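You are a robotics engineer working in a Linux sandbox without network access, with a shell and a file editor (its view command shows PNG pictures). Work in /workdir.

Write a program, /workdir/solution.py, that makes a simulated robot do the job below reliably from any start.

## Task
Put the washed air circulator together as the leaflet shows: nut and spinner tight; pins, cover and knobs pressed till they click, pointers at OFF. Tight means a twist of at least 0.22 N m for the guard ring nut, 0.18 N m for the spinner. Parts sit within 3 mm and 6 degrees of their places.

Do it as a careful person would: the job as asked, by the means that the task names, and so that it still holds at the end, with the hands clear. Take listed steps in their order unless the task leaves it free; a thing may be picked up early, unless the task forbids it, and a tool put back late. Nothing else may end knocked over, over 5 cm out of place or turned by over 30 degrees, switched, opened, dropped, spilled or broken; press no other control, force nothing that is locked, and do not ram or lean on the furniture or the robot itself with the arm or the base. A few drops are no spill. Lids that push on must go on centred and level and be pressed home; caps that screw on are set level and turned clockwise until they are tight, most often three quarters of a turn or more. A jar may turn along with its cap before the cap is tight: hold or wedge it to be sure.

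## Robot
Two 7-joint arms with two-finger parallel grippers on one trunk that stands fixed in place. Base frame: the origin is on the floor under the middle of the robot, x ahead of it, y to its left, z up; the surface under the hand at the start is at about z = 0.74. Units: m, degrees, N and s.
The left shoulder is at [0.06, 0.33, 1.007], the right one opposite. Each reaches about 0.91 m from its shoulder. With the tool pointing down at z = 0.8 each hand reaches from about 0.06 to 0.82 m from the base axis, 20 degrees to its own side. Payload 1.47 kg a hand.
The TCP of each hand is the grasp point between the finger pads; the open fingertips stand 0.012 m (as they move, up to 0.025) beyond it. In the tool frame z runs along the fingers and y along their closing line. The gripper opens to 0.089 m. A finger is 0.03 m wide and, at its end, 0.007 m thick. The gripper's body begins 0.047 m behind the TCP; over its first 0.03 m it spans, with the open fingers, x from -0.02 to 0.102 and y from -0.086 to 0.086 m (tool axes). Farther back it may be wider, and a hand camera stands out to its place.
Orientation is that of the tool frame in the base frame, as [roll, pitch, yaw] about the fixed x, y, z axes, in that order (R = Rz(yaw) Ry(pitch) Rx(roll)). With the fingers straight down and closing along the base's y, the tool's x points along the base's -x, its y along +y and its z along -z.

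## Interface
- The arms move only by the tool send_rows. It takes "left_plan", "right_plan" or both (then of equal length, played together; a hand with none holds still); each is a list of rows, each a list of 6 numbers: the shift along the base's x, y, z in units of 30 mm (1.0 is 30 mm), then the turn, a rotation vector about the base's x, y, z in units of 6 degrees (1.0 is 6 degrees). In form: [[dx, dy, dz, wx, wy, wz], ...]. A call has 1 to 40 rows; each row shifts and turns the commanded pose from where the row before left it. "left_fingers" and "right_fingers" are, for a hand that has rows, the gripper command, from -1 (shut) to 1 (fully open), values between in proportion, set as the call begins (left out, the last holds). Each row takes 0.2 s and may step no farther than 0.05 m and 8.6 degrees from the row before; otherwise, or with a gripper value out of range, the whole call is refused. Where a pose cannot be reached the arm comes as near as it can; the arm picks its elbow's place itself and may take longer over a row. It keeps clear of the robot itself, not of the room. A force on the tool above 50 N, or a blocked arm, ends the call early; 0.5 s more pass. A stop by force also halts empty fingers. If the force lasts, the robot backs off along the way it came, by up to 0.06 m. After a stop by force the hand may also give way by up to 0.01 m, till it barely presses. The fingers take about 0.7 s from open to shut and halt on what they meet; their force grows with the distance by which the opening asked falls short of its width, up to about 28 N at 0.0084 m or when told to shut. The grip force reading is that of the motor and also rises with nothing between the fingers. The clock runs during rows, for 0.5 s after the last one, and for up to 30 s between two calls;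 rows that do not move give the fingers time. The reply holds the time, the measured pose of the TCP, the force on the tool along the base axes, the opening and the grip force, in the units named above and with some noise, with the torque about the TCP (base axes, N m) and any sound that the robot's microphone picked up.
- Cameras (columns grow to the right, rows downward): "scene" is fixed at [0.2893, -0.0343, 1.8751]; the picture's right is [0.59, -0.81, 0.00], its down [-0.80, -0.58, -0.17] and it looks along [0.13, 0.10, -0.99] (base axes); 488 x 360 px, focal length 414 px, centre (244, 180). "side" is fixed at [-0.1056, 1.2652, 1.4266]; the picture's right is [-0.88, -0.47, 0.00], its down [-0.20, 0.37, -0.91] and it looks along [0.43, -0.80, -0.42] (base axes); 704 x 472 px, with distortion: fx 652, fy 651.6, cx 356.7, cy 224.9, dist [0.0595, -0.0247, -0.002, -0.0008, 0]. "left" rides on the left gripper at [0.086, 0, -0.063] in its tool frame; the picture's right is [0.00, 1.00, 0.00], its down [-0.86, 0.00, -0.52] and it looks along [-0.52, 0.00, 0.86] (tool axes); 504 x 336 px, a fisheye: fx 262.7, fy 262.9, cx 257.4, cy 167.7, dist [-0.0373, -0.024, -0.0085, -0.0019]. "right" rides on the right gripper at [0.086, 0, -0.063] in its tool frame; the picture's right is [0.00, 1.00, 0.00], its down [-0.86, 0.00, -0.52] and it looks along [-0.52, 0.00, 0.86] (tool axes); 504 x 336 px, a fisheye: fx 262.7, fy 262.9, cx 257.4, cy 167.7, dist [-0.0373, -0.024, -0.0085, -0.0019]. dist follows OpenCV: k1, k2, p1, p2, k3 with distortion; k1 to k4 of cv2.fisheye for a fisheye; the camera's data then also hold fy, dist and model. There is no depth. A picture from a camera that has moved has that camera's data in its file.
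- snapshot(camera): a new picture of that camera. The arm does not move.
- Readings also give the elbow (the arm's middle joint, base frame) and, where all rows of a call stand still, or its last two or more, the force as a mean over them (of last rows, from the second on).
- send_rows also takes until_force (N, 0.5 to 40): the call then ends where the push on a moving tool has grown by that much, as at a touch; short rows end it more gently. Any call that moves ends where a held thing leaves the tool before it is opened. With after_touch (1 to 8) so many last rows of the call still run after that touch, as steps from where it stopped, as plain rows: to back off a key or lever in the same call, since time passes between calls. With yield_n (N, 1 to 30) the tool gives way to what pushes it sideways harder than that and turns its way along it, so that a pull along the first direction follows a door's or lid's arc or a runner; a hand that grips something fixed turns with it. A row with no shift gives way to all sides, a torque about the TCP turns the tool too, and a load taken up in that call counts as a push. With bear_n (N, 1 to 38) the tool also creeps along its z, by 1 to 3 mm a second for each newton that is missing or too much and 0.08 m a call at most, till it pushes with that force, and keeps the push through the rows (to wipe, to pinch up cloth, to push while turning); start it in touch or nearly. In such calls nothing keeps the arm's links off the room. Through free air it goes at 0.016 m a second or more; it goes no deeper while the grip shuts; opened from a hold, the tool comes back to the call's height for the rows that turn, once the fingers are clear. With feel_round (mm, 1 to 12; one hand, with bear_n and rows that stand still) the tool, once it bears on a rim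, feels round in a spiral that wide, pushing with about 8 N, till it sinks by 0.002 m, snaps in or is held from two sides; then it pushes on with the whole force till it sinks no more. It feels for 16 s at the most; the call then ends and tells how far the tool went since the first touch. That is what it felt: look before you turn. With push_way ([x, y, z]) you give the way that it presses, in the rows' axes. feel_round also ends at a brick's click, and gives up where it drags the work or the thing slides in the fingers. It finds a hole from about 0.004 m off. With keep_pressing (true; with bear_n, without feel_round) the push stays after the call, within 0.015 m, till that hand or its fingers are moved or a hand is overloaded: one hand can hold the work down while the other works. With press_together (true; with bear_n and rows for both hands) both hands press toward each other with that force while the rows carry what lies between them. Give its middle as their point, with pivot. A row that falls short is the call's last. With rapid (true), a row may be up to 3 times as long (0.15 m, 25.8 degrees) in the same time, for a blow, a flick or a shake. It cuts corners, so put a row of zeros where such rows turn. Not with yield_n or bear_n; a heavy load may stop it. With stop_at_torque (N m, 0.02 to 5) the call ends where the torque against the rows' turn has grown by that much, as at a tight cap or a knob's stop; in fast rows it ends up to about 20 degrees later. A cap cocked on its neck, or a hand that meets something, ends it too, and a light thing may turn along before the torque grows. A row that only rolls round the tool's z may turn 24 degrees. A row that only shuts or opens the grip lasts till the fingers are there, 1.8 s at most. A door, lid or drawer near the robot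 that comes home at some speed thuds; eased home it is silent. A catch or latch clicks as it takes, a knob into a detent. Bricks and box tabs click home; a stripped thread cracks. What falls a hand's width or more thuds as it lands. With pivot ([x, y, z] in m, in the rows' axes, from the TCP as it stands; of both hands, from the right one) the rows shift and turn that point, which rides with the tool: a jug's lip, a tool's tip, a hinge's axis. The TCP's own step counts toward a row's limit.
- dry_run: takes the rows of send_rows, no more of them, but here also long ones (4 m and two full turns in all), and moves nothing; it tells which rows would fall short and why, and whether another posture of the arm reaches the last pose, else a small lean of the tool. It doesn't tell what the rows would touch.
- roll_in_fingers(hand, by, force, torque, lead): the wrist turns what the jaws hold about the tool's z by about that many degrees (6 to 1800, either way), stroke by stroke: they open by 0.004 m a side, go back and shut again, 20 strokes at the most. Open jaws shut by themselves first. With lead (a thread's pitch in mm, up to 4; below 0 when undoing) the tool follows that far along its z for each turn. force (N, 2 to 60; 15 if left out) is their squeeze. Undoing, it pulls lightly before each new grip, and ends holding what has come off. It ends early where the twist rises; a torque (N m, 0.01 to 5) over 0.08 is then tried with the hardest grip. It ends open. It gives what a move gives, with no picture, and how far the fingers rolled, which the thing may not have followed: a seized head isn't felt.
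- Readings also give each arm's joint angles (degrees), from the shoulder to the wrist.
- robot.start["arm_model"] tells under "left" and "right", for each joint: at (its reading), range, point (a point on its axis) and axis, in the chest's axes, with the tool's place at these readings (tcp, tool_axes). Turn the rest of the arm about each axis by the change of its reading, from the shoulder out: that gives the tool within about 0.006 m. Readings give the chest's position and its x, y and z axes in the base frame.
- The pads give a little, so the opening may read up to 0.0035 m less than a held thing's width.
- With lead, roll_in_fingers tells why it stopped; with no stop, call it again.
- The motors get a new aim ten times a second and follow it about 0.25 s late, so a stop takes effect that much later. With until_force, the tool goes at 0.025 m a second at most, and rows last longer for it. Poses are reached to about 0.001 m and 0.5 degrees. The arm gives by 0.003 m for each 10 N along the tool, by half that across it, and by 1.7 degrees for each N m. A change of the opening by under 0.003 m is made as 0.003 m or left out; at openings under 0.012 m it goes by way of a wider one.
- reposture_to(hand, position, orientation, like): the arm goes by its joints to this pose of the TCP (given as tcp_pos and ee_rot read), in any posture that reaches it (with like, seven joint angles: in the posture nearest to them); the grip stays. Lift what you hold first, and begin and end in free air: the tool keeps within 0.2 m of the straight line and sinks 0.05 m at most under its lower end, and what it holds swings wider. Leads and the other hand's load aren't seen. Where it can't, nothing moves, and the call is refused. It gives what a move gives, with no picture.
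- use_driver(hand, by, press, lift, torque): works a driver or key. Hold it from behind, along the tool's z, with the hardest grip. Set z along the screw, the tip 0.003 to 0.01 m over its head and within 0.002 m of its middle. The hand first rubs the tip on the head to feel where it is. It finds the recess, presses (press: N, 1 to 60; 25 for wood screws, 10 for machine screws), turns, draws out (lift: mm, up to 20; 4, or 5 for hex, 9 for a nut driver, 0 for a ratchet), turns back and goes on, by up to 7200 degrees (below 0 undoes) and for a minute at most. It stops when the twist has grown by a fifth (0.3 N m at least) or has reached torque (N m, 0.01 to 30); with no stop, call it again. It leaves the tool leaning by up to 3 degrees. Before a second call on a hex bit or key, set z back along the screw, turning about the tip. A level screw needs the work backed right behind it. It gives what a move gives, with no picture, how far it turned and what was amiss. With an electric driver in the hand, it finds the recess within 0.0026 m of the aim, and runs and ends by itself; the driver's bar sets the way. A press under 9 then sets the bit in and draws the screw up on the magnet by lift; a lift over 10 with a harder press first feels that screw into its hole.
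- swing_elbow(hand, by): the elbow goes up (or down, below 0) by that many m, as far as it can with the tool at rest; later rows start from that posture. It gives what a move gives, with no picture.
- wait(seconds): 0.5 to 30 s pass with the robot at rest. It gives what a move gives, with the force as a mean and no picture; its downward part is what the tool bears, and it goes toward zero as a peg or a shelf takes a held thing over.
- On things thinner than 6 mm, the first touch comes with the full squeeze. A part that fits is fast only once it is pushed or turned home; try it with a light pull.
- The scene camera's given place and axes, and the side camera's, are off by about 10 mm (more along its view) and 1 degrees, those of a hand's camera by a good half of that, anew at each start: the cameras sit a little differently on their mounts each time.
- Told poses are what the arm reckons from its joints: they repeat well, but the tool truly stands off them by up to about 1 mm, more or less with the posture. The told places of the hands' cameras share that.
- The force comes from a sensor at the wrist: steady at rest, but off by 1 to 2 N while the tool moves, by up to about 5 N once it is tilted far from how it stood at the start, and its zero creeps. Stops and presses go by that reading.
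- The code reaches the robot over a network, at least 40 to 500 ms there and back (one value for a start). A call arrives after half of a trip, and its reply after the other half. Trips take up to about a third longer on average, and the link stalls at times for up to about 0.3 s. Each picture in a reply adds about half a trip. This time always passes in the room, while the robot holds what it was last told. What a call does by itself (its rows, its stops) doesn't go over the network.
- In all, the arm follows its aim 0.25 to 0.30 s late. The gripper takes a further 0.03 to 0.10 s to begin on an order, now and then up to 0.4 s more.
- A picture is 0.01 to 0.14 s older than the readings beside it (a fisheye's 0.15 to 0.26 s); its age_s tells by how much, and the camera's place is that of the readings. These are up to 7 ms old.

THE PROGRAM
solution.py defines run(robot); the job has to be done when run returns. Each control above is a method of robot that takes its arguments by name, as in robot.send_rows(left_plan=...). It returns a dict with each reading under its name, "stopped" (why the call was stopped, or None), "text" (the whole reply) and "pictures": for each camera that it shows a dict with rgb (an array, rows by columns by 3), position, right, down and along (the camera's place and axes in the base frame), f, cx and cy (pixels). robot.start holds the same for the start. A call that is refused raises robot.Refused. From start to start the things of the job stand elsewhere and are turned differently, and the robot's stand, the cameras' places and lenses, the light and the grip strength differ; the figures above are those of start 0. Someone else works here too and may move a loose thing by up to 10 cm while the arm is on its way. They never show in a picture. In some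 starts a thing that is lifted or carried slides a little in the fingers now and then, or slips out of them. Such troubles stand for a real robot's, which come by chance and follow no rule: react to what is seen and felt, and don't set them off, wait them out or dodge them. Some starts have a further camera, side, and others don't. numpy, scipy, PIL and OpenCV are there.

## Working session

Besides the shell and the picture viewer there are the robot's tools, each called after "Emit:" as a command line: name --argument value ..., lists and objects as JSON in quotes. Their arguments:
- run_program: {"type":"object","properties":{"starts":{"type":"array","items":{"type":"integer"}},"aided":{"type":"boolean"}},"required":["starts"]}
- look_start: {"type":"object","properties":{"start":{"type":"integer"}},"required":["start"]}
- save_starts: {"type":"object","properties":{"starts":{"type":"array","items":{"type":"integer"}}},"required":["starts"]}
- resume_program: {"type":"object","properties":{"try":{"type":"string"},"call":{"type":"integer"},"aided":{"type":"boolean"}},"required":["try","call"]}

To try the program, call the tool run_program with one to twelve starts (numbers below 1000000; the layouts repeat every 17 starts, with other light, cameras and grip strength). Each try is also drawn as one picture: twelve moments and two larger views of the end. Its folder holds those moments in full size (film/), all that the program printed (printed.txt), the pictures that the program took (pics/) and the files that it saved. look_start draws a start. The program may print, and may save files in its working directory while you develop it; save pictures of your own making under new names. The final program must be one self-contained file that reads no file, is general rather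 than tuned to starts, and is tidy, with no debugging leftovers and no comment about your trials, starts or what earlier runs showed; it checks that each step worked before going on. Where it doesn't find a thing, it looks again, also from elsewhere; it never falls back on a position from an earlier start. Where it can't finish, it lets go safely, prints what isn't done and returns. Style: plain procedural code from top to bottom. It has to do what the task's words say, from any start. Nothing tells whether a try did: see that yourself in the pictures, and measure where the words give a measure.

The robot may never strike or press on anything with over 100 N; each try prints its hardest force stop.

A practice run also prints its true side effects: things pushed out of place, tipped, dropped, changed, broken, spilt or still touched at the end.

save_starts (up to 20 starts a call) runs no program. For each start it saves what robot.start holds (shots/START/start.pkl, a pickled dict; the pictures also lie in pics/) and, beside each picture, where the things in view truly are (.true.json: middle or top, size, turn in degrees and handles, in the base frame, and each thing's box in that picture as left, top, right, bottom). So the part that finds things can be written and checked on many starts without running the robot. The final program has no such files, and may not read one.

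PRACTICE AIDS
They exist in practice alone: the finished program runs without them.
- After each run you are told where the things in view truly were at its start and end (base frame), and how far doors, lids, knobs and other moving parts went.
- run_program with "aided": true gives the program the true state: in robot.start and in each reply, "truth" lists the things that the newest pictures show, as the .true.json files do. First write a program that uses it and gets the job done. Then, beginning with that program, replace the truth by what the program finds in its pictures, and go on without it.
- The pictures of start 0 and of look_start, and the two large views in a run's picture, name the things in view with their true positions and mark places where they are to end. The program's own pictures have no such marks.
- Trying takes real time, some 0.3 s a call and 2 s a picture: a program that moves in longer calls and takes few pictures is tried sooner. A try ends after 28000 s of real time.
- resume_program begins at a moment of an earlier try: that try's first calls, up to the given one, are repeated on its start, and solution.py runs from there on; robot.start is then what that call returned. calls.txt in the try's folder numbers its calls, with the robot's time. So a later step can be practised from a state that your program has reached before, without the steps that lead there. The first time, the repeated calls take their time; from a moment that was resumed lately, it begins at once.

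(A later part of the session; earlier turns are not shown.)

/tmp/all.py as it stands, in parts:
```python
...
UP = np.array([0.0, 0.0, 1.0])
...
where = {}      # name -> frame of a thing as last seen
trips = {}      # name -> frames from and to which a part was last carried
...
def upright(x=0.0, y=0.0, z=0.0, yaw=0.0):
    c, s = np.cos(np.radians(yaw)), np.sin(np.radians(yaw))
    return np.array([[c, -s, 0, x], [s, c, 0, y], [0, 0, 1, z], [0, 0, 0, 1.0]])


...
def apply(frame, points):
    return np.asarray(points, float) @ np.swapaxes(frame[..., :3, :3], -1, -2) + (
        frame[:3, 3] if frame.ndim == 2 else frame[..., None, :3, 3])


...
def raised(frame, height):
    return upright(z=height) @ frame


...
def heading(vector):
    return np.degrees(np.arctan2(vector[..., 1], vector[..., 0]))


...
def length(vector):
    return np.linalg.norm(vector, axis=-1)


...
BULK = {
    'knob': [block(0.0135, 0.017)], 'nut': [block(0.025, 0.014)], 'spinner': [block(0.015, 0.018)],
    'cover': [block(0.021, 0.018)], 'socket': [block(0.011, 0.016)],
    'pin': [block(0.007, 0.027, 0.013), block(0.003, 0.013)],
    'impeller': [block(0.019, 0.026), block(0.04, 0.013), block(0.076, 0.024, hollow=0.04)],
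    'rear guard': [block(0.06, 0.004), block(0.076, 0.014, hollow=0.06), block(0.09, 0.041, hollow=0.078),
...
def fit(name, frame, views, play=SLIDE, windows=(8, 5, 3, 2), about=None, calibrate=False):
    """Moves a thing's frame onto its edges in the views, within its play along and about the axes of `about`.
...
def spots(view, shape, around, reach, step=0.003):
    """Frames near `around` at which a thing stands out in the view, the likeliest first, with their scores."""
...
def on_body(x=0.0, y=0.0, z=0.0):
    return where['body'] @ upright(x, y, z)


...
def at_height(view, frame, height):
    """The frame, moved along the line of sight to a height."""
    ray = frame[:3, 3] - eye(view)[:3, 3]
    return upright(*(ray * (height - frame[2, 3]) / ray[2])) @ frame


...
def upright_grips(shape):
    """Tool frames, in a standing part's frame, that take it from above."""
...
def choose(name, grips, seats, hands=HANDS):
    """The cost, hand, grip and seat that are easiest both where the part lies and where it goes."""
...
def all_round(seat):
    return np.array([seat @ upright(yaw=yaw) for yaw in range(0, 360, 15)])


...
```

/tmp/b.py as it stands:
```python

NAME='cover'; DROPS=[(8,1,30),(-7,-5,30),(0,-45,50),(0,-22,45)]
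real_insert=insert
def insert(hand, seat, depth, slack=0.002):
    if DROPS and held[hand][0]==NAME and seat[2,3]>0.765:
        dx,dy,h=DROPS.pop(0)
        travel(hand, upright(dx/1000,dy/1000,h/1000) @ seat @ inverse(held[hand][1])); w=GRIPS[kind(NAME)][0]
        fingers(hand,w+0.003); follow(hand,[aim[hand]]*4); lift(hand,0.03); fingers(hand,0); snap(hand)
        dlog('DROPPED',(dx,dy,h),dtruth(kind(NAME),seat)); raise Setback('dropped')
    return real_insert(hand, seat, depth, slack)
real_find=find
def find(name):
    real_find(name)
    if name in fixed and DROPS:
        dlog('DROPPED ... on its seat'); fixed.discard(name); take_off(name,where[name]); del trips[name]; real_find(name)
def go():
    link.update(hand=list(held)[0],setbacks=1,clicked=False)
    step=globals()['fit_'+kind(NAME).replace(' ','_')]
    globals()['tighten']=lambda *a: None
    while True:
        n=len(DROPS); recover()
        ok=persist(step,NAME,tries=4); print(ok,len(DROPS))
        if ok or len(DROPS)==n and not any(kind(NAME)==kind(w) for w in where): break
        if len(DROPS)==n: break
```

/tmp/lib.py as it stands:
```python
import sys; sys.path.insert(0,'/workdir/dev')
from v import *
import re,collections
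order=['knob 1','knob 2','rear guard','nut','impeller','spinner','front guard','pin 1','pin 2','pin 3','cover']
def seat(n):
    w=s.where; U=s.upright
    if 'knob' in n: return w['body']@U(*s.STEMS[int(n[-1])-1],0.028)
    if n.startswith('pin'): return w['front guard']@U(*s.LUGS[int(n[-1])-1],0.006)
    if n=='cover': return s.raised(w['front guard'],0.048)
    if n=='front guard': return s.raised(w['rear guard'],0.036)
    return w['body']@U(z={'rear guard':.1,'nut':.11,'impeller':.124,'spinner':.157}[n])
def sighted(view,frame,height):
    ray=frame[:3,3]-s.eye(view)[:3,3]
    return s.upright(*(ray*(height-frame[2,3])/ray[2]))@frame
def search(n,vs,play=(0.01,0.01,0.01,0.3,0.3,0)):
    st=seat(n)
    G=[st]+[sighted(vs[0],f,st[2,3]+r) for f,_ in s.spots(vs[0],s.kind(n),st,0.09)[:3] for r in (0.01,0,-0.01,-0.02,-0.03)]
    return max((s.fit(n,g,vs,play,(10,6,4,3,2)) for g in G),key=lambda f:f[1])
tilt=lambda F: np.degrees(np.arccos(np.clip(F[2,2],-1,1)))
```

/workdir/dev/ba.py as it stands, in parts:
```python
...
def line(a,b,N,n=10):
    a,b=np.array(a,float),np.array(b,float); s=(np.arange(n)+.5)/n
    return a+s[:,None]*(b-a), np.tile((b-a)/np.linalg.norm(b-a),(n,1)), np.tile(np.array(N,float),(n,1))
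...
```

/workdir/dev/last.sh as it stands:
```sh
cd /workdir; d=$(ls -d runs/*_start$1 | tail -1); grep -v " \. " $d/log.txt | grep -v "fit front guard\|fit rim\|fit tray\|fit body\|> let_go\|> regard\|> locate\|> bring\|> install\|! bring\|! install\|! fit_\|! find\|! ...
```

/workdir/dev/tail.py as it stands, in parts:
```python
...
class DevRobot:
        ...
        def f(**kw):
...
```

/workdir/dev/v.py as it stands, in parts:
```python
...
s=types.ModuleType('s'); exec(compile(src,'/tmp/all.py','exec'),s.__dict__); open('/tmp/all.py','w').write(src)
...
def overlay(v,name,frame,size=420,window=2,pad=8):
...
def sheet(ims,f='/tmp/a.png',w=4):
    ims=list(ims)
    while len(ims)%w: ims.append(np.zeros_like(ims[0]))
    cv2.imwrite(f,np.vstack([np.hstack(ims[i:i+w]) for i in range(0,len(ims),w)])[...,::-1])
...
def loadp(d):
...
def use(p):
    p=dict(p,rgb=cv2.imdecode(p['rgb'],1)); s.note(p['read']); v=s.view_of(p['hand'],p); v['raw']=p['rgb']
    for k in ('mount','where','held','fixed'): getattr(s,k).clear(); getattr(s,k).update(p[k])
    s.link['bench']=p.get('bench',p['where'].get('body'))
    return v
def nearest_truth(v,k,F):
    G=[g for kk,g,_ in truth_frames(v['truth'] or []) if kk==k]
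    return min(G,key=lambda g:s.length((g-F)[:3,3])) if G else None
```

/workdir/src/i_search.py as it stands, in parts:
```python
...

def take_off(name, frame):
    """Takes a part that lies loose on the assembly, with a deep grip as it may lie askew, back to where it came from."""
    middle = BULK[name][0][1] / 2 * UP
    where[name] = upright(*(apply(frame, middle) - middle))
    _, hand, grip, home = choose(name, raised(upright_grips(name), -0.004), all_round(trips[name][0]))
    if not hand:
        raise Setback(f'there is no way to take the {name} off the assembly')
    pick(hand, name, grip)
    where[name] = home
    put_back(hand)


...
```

```bash
cd /workdir; grep -E "#(14[1-9]|15[0-6]) " runs/055_start194/log.txt | cut -c1-190 | tail -16; cd dev; cat > /tmp/t.py <<'E'
exec(open('/tmp/lib.py').read())
P=loadp('55:194'); K=sorted(P); ims=[]
for c in (141,[k for k in K if k>156][1]):
    vs=[use(P[k]) for k in K[K.index(c)-1:K.index(c)+1]]
    F,q=search('cover',vs); print(c,(F-seat('cover'))[:3,3]*1000,tilt(F),q,[(t['centre'],t['tilt']) for t in vs[1]['truth'] if 'cover' in t['name']])
    ims+=[overlay(v,'cover',F,size=300,pad=25) for v in vs]
sheet(ims,w=4)
E
python /tmp/t.py
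```

```text
2336.3 #151        . send l 2  (0.6108 0.0869 0.9657 s-30 l0) F [-0.1, 0.1, -0.2] Tz -0.01 o 0.0549 q3 -1 q7 -7 q5 1 q6 72 ey 0.257  
2337.7 #152        . send l 2  (0.6107 0.0859 0.9620 s-30 l0) F [-0.1, -0.4, -0.2] Tz -0.01 o 0.0549 q3 -1 q7 -7 q5 1 q6 71 ey 0.257  
2339.0 #153        . send l 2  (0.6108 0.0860 0.9602 s-30 l0) F [0.2, -0.3, -0.3] Tz 0.0 o 0.0549 q3 -1 q7 -7 q5 1 q6 71 ey 0.257  
2341.1 #154        . send l 1 {'left_fingers': -1.0} (0.6125 0.0861 0.9691 s-30 l0) F [-0.67, 0.04, 8.2] Tz -0.01 o 0.0207 q3 -1 q7 -6 q5 0 q6 72 ey 0.257  
2341.1 #154        ! grasp Setback('the fingers did not close on the cover')
2341.1 #154       ! pick Setback('the fingers did not close on the cover')
2341.1 #154      ! take_off Setback('the fingers did not close on the cover')
2341.1 #154     ! survey_assembly Setback('the fingers did not close on the cover')
2341.1 #154    ! find Setback('the fingers did not close on the cover')
2341.1 #154   ! fit_cover Setback('the fingers did not close on the cover')
2341.1 #154  > recover
2342.8 #155   . send l 1 {'left_fingers': -0.3986486486486487} (0.6126 0.0862 0.9691 s-30 l1) F [-0.19, -0.42, -0.17] Tz 0.0 o 0.0264 q3 -1 q7 -6 q5 0 q6 72 ey 0.257  
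2344.9 #156   . send l 6  (0.6103 0.0865 0.9902 s-30 l0) F [0.3, -0.1, -0.3] Tz -0.01 o 0.0264 q3 -1 q7 -6 q5 1 q6 75 ey 0.259  
2344.9 #156  > fit_cover cover
2344.9 #156   > find cover
2344.9 #156    > survey_assembly cover
141 [-6.32 -7.24  7.78] 30.612106651691345 0.8625 [([0.609, 0.087, 0.938], 21)]
164 [-23.81  21.07   3.02] 11.7143794788307 0.4 [([0.611, 0.088, 0.944], 74)]
```

View /tmp/a.png

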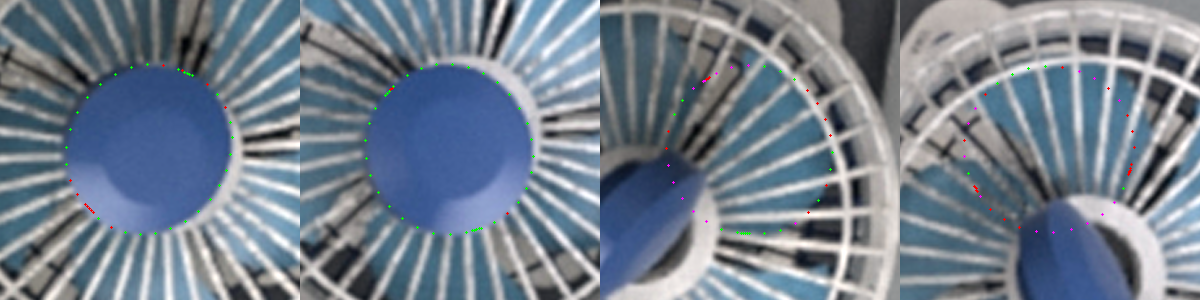

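```bash
cd /workdir/dev; python - <<'E'
t=open('/workdir/src/i_search.py').read()
a=t.index('def take_off'); b=t.index('    if not hand:')
t=t[:a]+'''def take_off(name, frame):
    """Takes a part that lies loose on the assembly back to where it came from.

    It may lean toward the shaft or away from it, so the fingers go deep and shut across that line.
    """
    rise, grips = BULK[name][0][1] / 2 * UP, raised(upright_grips(name), -0.004)
    foot = apply(frame, rise) - rise
    where[name] = upright(*foot, heading(foot - trips[name][1][:3, 3]))
    _, hand, grip, home = choose(name, grips[abs(grips[:, 0, 1]) < 0.1], all_round(trips[name][0]))
'''+t[b:]
open('/workdir/src/i_search.py','w').write(t)
E
python drop.py 51:194 1166 cover "[(-7,-5,30),(6,-3,25),(0,7,25),(0,-45,50),(0,-22,45)]"
```

```text
(no output)
```

Emit:
resume_program --try "051_start194" --call 1166 --aided true

```text
start 194: the program ran to its end; ended at 2978 s after 506 calls; force stops 0; side effects: none; picture: runs/056_start194/film.png
truly, at the start (base frame, m): fan body middle [0.588, 0.091, 0.82], turned -90.0 degrees; rear guard middle [0.627, 0.437, 0.764], turned -90.0 degrees; fan impeller middle [0.519, 0.291, 0.757], turned -90.0 degrees; front guard middle [0.624, -0.252, 0.771], turned -90.0 degrees; guard ring nut middle [0.687, -0.079, 0.751], turned -90.0 degrees; spinner middle [0.612, -0.079, 0.753], turned -90.0 degrees; centre cover middle [0.523, -0.098, 0.753], turned -103.0 degrees; locking pin middle [0.442, -0.223, 0.751], turned 81.0 degrees; locking pin middle [0.444, -0.268, 0.751], turned 106.0 degrees; locking pin middle [0.49, -0.294, 0.751], turned 9.0 degrees; control knob middle [0.459, -0.061, 0.752], turned -163.0 degrees; control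 knob middle [0.469, -0.143, 0.752], turned -90.0 degrees; guard tray middle [0.581, -0.193, 0.75], turned -90.0 degrees
truly, at the end (base frame, m): fan body middle [0.588, 0.091, 0.82], turned -91.0 degrees; rear guard middle [0.616, 0.09, 0.86], turned -91.0 degrees; fan impeller middle [0.611, 0.089, 0.877], turned 114.0 degrees; front guard middle [0.603, 0.091, 0.903], turned -91.0 degrees; guard ring nut middle [0.613, 0.091, 0.85], turned -94.0 degrees; spinner middle [0.613, 0.091, 0.899], turned -65.0 degrees; centre cover middle [0.766, -0.113, 0.752], turned 47.0 degrees; locking pin middle [0.662, 0.175, 0.885], turned 128.0 degrees; locking pin middle [0.514, 0.092, 0.886], turned 56.0 degrees; control knob middle [0.509, 0.137, 0.775], turned -91.0 degrees; control knob middle [0.507, 0.047, 0.775], turned -91.0 degrees; blade tray middle [0.59, 0.375, 0.746], turned -90.0 degrees
truly, parts that move: socket bar switch turns from -6 (shut) to 6 (open) degrees: -6 at the start, -6 to -6 on the way, -6 at the end
Setback: dropped
Setback: dropped
Setback: dropped
Setback: dropped
False 1
Setback: the cover is not to be seen
Setback: the cover is not to be seen
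Setback: the cover is not to be seen
Setback: the cover is not to be seen
False 1
```

```bash
sh /workdir/dev/last.sh 194 600 | grep "DROPPED\|take_off c.*err\|!\|seen c\|press" | head -30
```

```text
2112.5 #24      seen cover(-98,-187)
2171.1 #56     DROPPED (-7, -5, 30) err [ 4.7  2.5 -5. ] true [0.608, 0.088, 0.938] yaw -73.0/-58 tilt 20/0
2182.7 #63     take_off cover [-8.1 -4.5  7.3] err [0.3 0.  1.2] true [0.608, 0.088, 0.938] yaw -73.0/-58 tilt 20/28
2245.4 #99      seen cover(-97,-182)
2306.5 #133     DROPPED (6, -3, 25) err [ 0.8  0.6 -1. ] true [0.612, 0.09, 0.934] yaw 154.0/-91 tilt 0/0
2318.0 #140   DROPPED ... on its seat
2318.0 #140   take_off cover [-0.7 -0.2  0. ] err [ 0.1  0.4 -1. ] true [0.612, 0.09, 0.934] yaw 154.0/-91 tilt 0/0
2384.4 #180      seen cover(-88,-187)
2446.2 #215     DROPPED (0, 7, 25) err [ -8.8 -41.3   9. ] true [0.621, 0.132, 0.924] yaw 17.0/-91 tilt 5/0
2458.9 #222     take_off cover [ 8.6 39.1 -7.9] err [ 0.5 -0.4  0.9] true [0.621, 0.132, 0.924] yaw 17.0/-91 tilt 5/13
2524.3 #260      seen cover(-89,-187)
2583.9 #292     DROPPED (0, -45, 50) err [-153.5  203.4  181. ] true [0.766, -0.113, 0.752] yaw 47.0/-179 tilt 16/0
```

```bash
cd /workdir/dev; python drop.py 51:194 309 nut "[(3,3,25),(0,-12,60),(0,-45,60),(-20,-20,60),(0,-65,60)]"
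```

```text
(no output)
```

Emit:
resume_program --try "051_start194" --call 309 --aided true

```text
start 194: the program ran to its end; ended at 1384 s after 443 calls; force stops 0; side effects: none; picture: runs/057_start194/film.png
truly, at the start (base frame, m): fan body middle [0.588, 0.091, 0.82], turned -90.0 degrees; rear guard middle [0.627, 0.437, 0.764], turned -90.0 degrees; fan impeller middle [0.519, 0.291, 0.757], turned -90.0 degrees; front guard middle [0.624, -0.252, 0.771], turned -90.0 degrees; guard ring nut middle [0.687, -0.079, 0.751], turned -90.0 degrees; spinner middle [0.612, -0.079, 0.753], turned -90.0 degrees; centre cover middle [0.523, -0.098, 0.753], turned -103.0 degrees; locking pin middle [0.442, -0.223, 0.751], turned 81.0 degrees; locking pin middle [0.444, -0.268, 0.751], turned 106.0 degrees; locking pin middle [0.49, -0.294, 0.751], turned 9.0 degrees; control knob middle [0.459, -0.061, 0.752], turned -163.0 degrees; control knob middle [0.469, -0.143, 0.752], turned -90.0 degrees; guard tray middle [0.581, -0.193, 0.75], turned -90.0 degrees
truly, at the end (base frame, m): fan body middle [0.588, 0.091, 0.82], turned -90.0 degrees; rear guard middle [0.617, 0.091, 0.86], turned -90.0 degrees; fan impeller middle [0.519, 0.291, 0.757], turned -90.0 degrees; front guard middle [0.624, -0.252, 0.771], turned -90.0 degrees; guard ring nut middle [0.612, 0.051, 0.851], turned 166.0 degrees; spinner middle [0.612, -0.079, 0.753], turned -90.0 degrees; centre cover middle [0.523, -0.098, 0.753], turned -103.0 degrees; locking pin middle [0.442, -0.223, 0.751], turned 2.0 degrees; locking pin middle [0.444, -0.268, 0.751], turned -173.0 degrees; locking pin middle [0.491, -0.296, 0.751], turned -77.0 degrees; control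 knob middle [0.509, 0.137, 0.775], turned -91.0 degrees; control knob middle [0.508, 0.047, 0.775], turned -90.0 degrees; blade tray middle [0.59, 0.375, 0.746], turned -90.0 degrees
truly, parts that move: socket bar switch turns from -6 (shut) to 6 (open) degrees: -6 at the start, -6 to -6 on the way, -6 at the end
Setback: the nut is not where it was
Setback: dropped
Setback: dropped
Setback: dropped
False 2
Setback: the nut is not to be seen
Setback: the nut is not to be seen
Setback: the nut is not to be seen
Setback: the nut is not to be seen
False 2
```

```bash
sh /workdir/dev/last.sh 194 600 | grep "DROPPED\|take_off n.*err\|!\|seen.*nut" | sed 's/seen.*nut/seen nut/' | head -30; cd /workdir/dev; python drop.py 51:194 497 spinner "[(0,0,12),(2,2,25),(0,-12,40),(0,-45,40)]"
```

```text
 552.2 #23      seen nut(76,-170) pin 1(-132,-390) pin 2(-163,-373) pin 3(-171,
 589.4 #43      seen nut(45,-214) pin 1(-163,-373) pin 2(-170,-328) pin 3(-133,
 642.9 #71     DROPPED (3, 3, 25) err [-5.1 -4.  -3. ] true [0.618, 0.094, 0.86] yaw -152.0/-151 tilt 25/0
 660.5 #82     take_off nut [1.3 1.5 2.9] err [-1.5 -0.7 -0.7] true [0.618, 0.094, 0.86] yaw -152.0/-150 tilt 25/25
 719.2 #118      seen nut(44,-222) pin 1(-133,-390) pin 2(-163,-373) pin 3(-171
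 774.5 #146     DROPPED (0, -12, 60) err [-0.5 -3.9 -2. ] true [0.613, 0.094, 0.859] yaw -145.0/-136 tilt 20/0
 787.5 #154     take_off nut [0.1 0.  1.4] err [-1.  -1.6 -1. ] true [0.613, 0.094, 0.859] yaw -145.0/-134 tilt 20/19
 848.4 #192      seen nut(47,-227) pin 1(-133,-390) pin 2(-163,-373) pin 3(-170
 905.5 #221     DROPPED (0, -45, 60) err [ 0.7 39.1  6. ] true [0.612, 0.051, 0.851] yaw 166.0/-151 tilt 4/0
```

Emit:
resume_program --try "051_start194" --call 497 --aided true

```text
start 194: the program ran to its end; ended at 1612 s after 392 calls; force stops 0; side effects: none; picture: runs/058_start194/film.png
truly, at the start (base frame, m): fan body middle [0.588, 0.091, 0.82], turned -90.0 degrees; rear guard middle [0.627, 0.437, 0.764], turned -90.0 degrees; fan impeller middle [0.519, 0.291, 0.757], turned -90.0 degrees; front guard middle [0.624, -0.252, 0.771], turned -90.0 degrees; guard ring nut middle [0.687, -0.079, 0.751], turned -90.0 degrees; spinner middle [0.612, -0.079, 0.753], turned -90.0 degrees; centre cover middle [0.523, -0.098, 0.753], turned -103.0 degrees; locking pin middle [0.442, -0.223, 0.751], turned 81.0 degrees; locking pin middle [0.444, -0.268, 0.751], turned 106.0 degrees; locking pin middle [0.49, -0.294, 0.751], turned 9.0 degrees; control knob middle [0.459, -0.061, 0.752], turned -163.0 degrees; control knob middle [0.469, -0.143, 0.752], turned -90.0 degrees; guard tray middle [0.581, -0.193, 0.75], turned -90.0 degrees
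truly, at the end (base frame, m): fan body middle [0.586, 0.095, 0.82], turned -89.0 degrees; rear guard middle [0.615, 0.094, 0.86], turned -90.0 degrees; fan impeller middle [0.609, 0.094, 0.877], turned 116.0 degrees; front guard middle [0.624, -0.252, 0.771], turned -90.0 degrees; guard ring nut middle [0.611, 0.095, 0.85], turned -93.0 degrees; spinner middle [0.606, -0.081, 0.758], turned 135.0 degrees; centre cover middle [0.523, -0.098, 0.753], turned -103.0 degrees; locking pin middle [0.442, -0.223, 0.751], turned 2.0 degrees; locking pin middle [0.444, -0.268, 0.751], turned -173.0 degrees; locking pin middle [0.491, -0.296, 0.751], turned -77.0 degrees; control knob middle [0.505, 0.138, 0.775], turned -90.0 degrees; control knob middle [0.507, 0.048, 0.775], turned -89.0 degrees; guard tray middle [0.581, -0.194, 0.75], turned -90.0 degrees; fan leaflet middle [0.87, -0.028, 0.873], turned -85.0 degrees
Setback: dropped
Setback: dropped
Setback: dropped
Setback: the fingers met something beside the spinner
False 1
Setback: the fingers did not close on the spinner
Setback: the spinner is not where it was
Setback: the spinner is not where it was
Setback: the spinner is not where it was
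False 1
```

```bash
sh /workdir/dev/last.sh 194 600 | grep "DROPPED\|take_off s.*err\|!\|seen.*spinner" | sed 's/seen.*spinner/seen spinner/' | head -30
```

```text
 950.1 #25      seen spinner(1,-170) pin 1(-133,-391) pin 2(-163,-374) pin 3(-170,-329)
1008.0 #56     DROPPED (0, 0, 12) err [ 0.   0.4 -0. ] true [0.613, 0.091, 0.906] yaw -60.0/-61 tilt 0/0
1020.2 #63   DROPPED ... on its seat
1020.2 #63   take_off spinner [ 0.  -0.6  0. ] err [ 0.  -0.2 -0. ] true [0.613, 0.091, 0.906] yaw -60.0/-61 tilt 0/0
1081.2 #103      seen spinner(-0,-170) pin 1(-163,-374) pin 2(-133,-392) pin 3(-171,-329)
1131.5 #131     DROPPED (2, 2, 25) err [-1.  -1.3 -0. ] true [0.613, 0.092, 0.906] yaw 2.0/-76 tilt 0/0
1142.4 #138   DROPPED ... on its seat
1142.4 #138   take_off spinner [-0.3  0.1  0. ] err [-1.4 -1.2 -0. ] true [0.613, 0.092, 0.906] yaw 2.0/-76 tilt 0/0
1210.7 #180      seen spinner(1,-170) pin 1(-133,-390) pin 2(-163,-373) pin 3(-170,-328)
1270.8 #214     DROPPED (0, -12, 40) err [29.  65.2 32. ] true [0.582, 0.03, 0.874] yaw -19.0/-104 tilt 116/0
1282.8 #221     take_off spinner [-26.5 -60.3 -26. ] err [0.3 1.9 5.1] true [0.582, 0.03, 0.874] yaw -19.0/-106 tilt 116/25
1300.3 #231        ! grasp Setback('the fingers met something beside the spinner')
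1319.9 #242     take_off spinner [-26.8 -59.7 -25. ] err [0.2 2.  6. ] true [0.582, 0.03, 0.874] yaw -19.0/-106 tilt 116/27
1380.3 #276      seen spinner(-8,-174) pin 1(-170,-374) pin 2(-176,-330) pin 3(-140,-392)
1420.2 #297       ! grasp Setback('the fingers did not close on the spinner')
1451.0 #315      seen spinner(-7,-175) pin 1(-137,-393) pin 2(-167,-376) pin 3(-174,-332)
1516.5 #347      seen spinner(-6,-174) pin 1(-138,-395) pin 2(-167,-375) pin 3(-174,-330)
1582.5 #380      seen spinner(-6,-174) pin 1(-137,-393) pin 2(-167,-376) pin 3(-173,-330)
```

```bash
cd /workdir/dev; cat > /tmp/t.py <<'E'
exec(open('/tmp/lib.py').read())
P=loadp('57:194'); K=sorted(P); ims=[]
L=open('/workdir/runs/057_start194/log.txt').read().split('\n')
cs=[int(re.search(r'#(\d+)',l).group(1)) for l in L if '> survey_assembly' in l]; cs=[c for c in cs if c>220]
for c in cs[:3]:
    vs=[use(P[k]) for k in [k for k in K if k>c][:2]]; st=seat('nut')
    T=nearest_truth(vs[1],'nut',st)
    print(c,[[(np.round((f-st)[:2,3]*1000).tolist(),round(float(q),2)) for f,q in s.spots(v,'nut',st,0.09)[:3]] for v in vs])
    F,q=s.fit('nut',T,vs,s.ASKEW,(10,6,4,3,2)); print('  from truth',(F-st)[:3,3]*1000,tilt(F),q)
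    if c==cs[0]: ims+=[overlay(v,'nut',F,size=400,pad=40) for v in vs]
sheet(ims,w=2)
E
python /tmp/t.py
```

```text
221 [[([13.0, 75.0], 0.66), ([-62.0, 91.0], 0.62), ([-26.0, 72.0], 0.59)], [([-2.0, 81.0], 0.6), ([13.0, 81.0], 0.58), ([-4.0, -51.0], 0.54)]]
  from truth [ -1.23 -40.08  -5.96] 0.49891389181231505 0.34782608695652173
272 [[([-26.0, 78.0], 0.58), ([16.0, 75.0], 0.58), ([-62.0, 91.0], 0.56)], [([-56.0, 52.0], 0.64), ([-1.0, -48.0], 0.63), ([-14.0, 54.0], 0.63)]]
  from truth [ -0.97 -37.4   -3.1 ] 4.875366141440754 0.42142857142857143
329 [[([1.0, 81.0], 0.67), ([-1.0, -48.0], 0.57), ([13.0, 81.0], 0.56)], [([-14.0, 54.0], 0.57), ([16.0, 54.0], 0.52), ([11.0, -75.0], 0.49)]]
  from truth [ -0.85 -38.43  -4.23] 0.35639610841175706 0.42142857142857143
```

View /tmp/a.png

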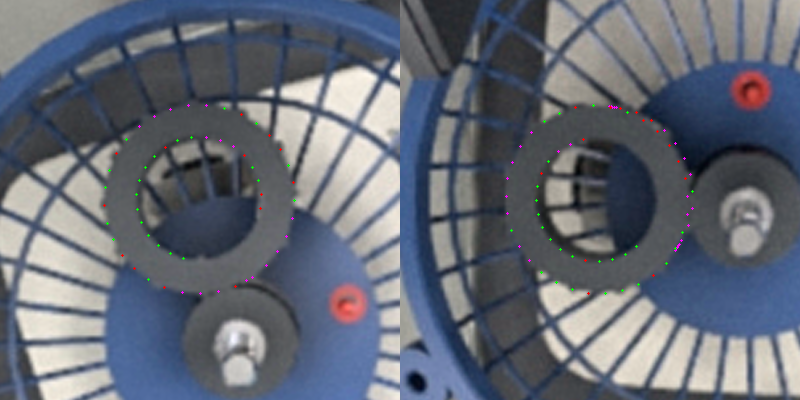

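```bash
cd /workdir/dev; cat > /tmp/t.py <<'E'
exec(open('/tmp/lib.py').read())
def search(name,views):
    st=seat(name)
    G=[st]+[s.at_height(v,f,st[2,3]+r) for v in views for f,_ in s.spots(v,name,st,0.09)[:2] for r in np.arange(-0.05,0.035,0.012)]
    F,q=max((s.fit(name,g,views,s.ASKEW,(10,6,4,3,2)) for g in G),key=lambda f:f[1])
    inside=s.length((F-st)[:2,3])<0.09 and F[2,3]>s.on_body(z=0.09)[2,3]
    return F,q,inside
R=collections.defaultdict(list)
for r in (53,54,55,56,57,58):
    d=glob.glob('/workdir/runs/%03d_start194'%r)[0]; P=loadp(d); K=sorted(P); n=0
    for l in open(d+'/log.txt'):
        if '> survey_assembly' in l and n<7:
            n+=1; c=int(re.search(r'#(\d+)',l).group(1)); name=l.split()[-1]
            vs=[use(P[k]) for k in [k for k in K if k>c][:2]]
            F,q,inside=search(name,vs); T=nearest_truth(vs[1],name,F)
            real=T is not None and s.length((T-F)[:3,3])<0.015
            if inside: R[name,bool(real)].append(round(float(q),2))
for d in sorted(glob.glob('/workdir/runs/0[45][01]_start*')):
    if not os.path.exists(d+'/snaps.pks') or '050_' in d: continue
    L=open(d+'/log.txt').read().split('\n'); P=loadp(d); K=sorted(P); done=set()
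    for l in L:
        if '> locate' not in l: continue
        c=int(re.search(r'#(\d+)',l).group(1)); ks=[k for k in K if k>c][:2]
        if len(ks)<2: continue
        vs=[use(P[k]) for k in ks]
        nxt=next((n for n in order if n not in s.fixed),None)
        if nxt in('nut','impeller','spinner','cover') and nxt not in done:
            done.add(nxt); F,q,inside=search(nxt,vs)
            if inside: R[nxt,False].append(round(float(q),2))
for k in sorted(R): print(k,len(R[k]),sorted(R[k])[-8:])
E
timeout 570 python /tmp/t.py
```

```text
('cover', False) 45 [0.52, 0.52, 0.53, 0.54, 0.54, 0.55, 0.57, 0.62]
('cover', True) 7 [0.53, 0.72, 0.75, 0.86, 0.89, 0.93, 0.96]
('impeller', False) 2 [0.41, 0.44]
('nut', False) 14 [0.35, 0.36, 0.37, 0.37, 0.39, 0.41, 0.42, 0.42]
('nut', True) 2 [0.49, 0.66]
('spinner', False) 12 [0.15, 0.21, 0.24, 0.28, 0.29, 0.29, 0.78, 0.78]
('spinner', True) 2 [0.83, 0.88]
```

```bash
cd /workdir; ls; wc -l src/*.py; cat dev/mk.sh; cat src/i_search.py
```

```text
dev
pics
runs
shots
solution.py
src
src_old19
src_old20
src_old22
src_old23
start0
  112 src/a_base.py
  113 src/b_arm.py
   63 src/c_room.py
  154 src/d_move.py
   70 src/e_see.py
  131 src/f_fit.py
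   57 src/g_find.py
  171 src/h_survey.py
  314 src/i_handle.py
   59 src/i_search.py
  160 src/j_pins.py
   54 src/j_turn.py
  199 src/k_job.py
 1657 total
cd /workdir; cat src/[a-z]_*.py dev/tail.py $@ > solution.py; python -c "import ast;ast.parse(open('solution.py').read())"
# ---------------------------------------------------------------- finding a part, also one that has fallen

def put_back(hand):
    """Returns the held part to where it was taken."""
    back = where[held[hand][0]] @ inverse(held[hand][1])
    lift(hand, 0.02)
    travel(hand, raised(back, 0.03))
    settle(hand, raised(back, 0.015))
    bear_down(hand, raised(back, -0.004))
    let_go(hand)


def take_off(name, frame):
    """Takes a part that lies loose on the assembly back to where it came from.

    It may lean toward the shaft or away from it, so the fingers go deep and shut across that line.
    """
    rise, grips = BULK[name][0][1] / 2 * UP, raised(upright_grips(name), -0.004)
    foot = apply(frame, rise) - rise
    where[name] = upright(*foot, heading(foot - trips[name][1][:3, 3]))
    _, hand, grip, home = choose(name, grips[abs(grips[:, 0, 1]) < 0.1], all_round(trips[name][0]))
    if not hand:
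        raise Setback(f'there is no way to take the {name} off the assembly')
    pick(hand, name, grip)
    where[name] = home
    put_back(hand)


def survey_assembly(name):
    """Looks whether a part that may have left the fingers has come down on its seat, or beside it."""
    seat, (radius, top, *_) = trips[name][1], BULK[kind(name)][0]
    views = [look(link['hand'], apply(seat, top * UP), 0.15 + radius, turn, 36) for turn in (35, -35)]
    frame, share = refit(name, seat, views, (10, 6, 4, 3, 2))
    if share > 0.45 and ('guard' in name or length((frame - seat)[:3, 3]) < 0.0025):
        where[name] = frame
        fixed.add(name)
    elif name in ('nut', 'impeller', 'spinner', 'cover'):
        guesses = [seat] + [at_height(view, frame, seat[2, 3] + rise) for view in views
                            for frame, _ in spots(view, name, seat, 0.09)[:2] for rise in np.arange(-0.05, 0.035, 0.012)]
        frame, share = max((fit(name, guess, views, ASKEW, (10, 6, 4, 3, 2)) for guess in guesses), key=lambda found: found[1])
        if share > 0.6 and length((frame - seat)[:2, 3]) < 0.09 and frame[2, 3] > on_body(z=0.09)[2, 3]:
            take_off(name, frame)


def find(name):
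    """Surveys the table until the part shows, unless it sits on the body."""
    if name in trips and name not in fixed:
        survey_assembly(name)
    if name in fixed:
        return
    hand = half(where[name]) if name in where else 'right'
    for variant in range(6):
        survey(hand, variant // 2)
        if name in where:
            return
        hand = other(hand)
    raise Setback(f'the {kind(name)} is not to be seen')
```

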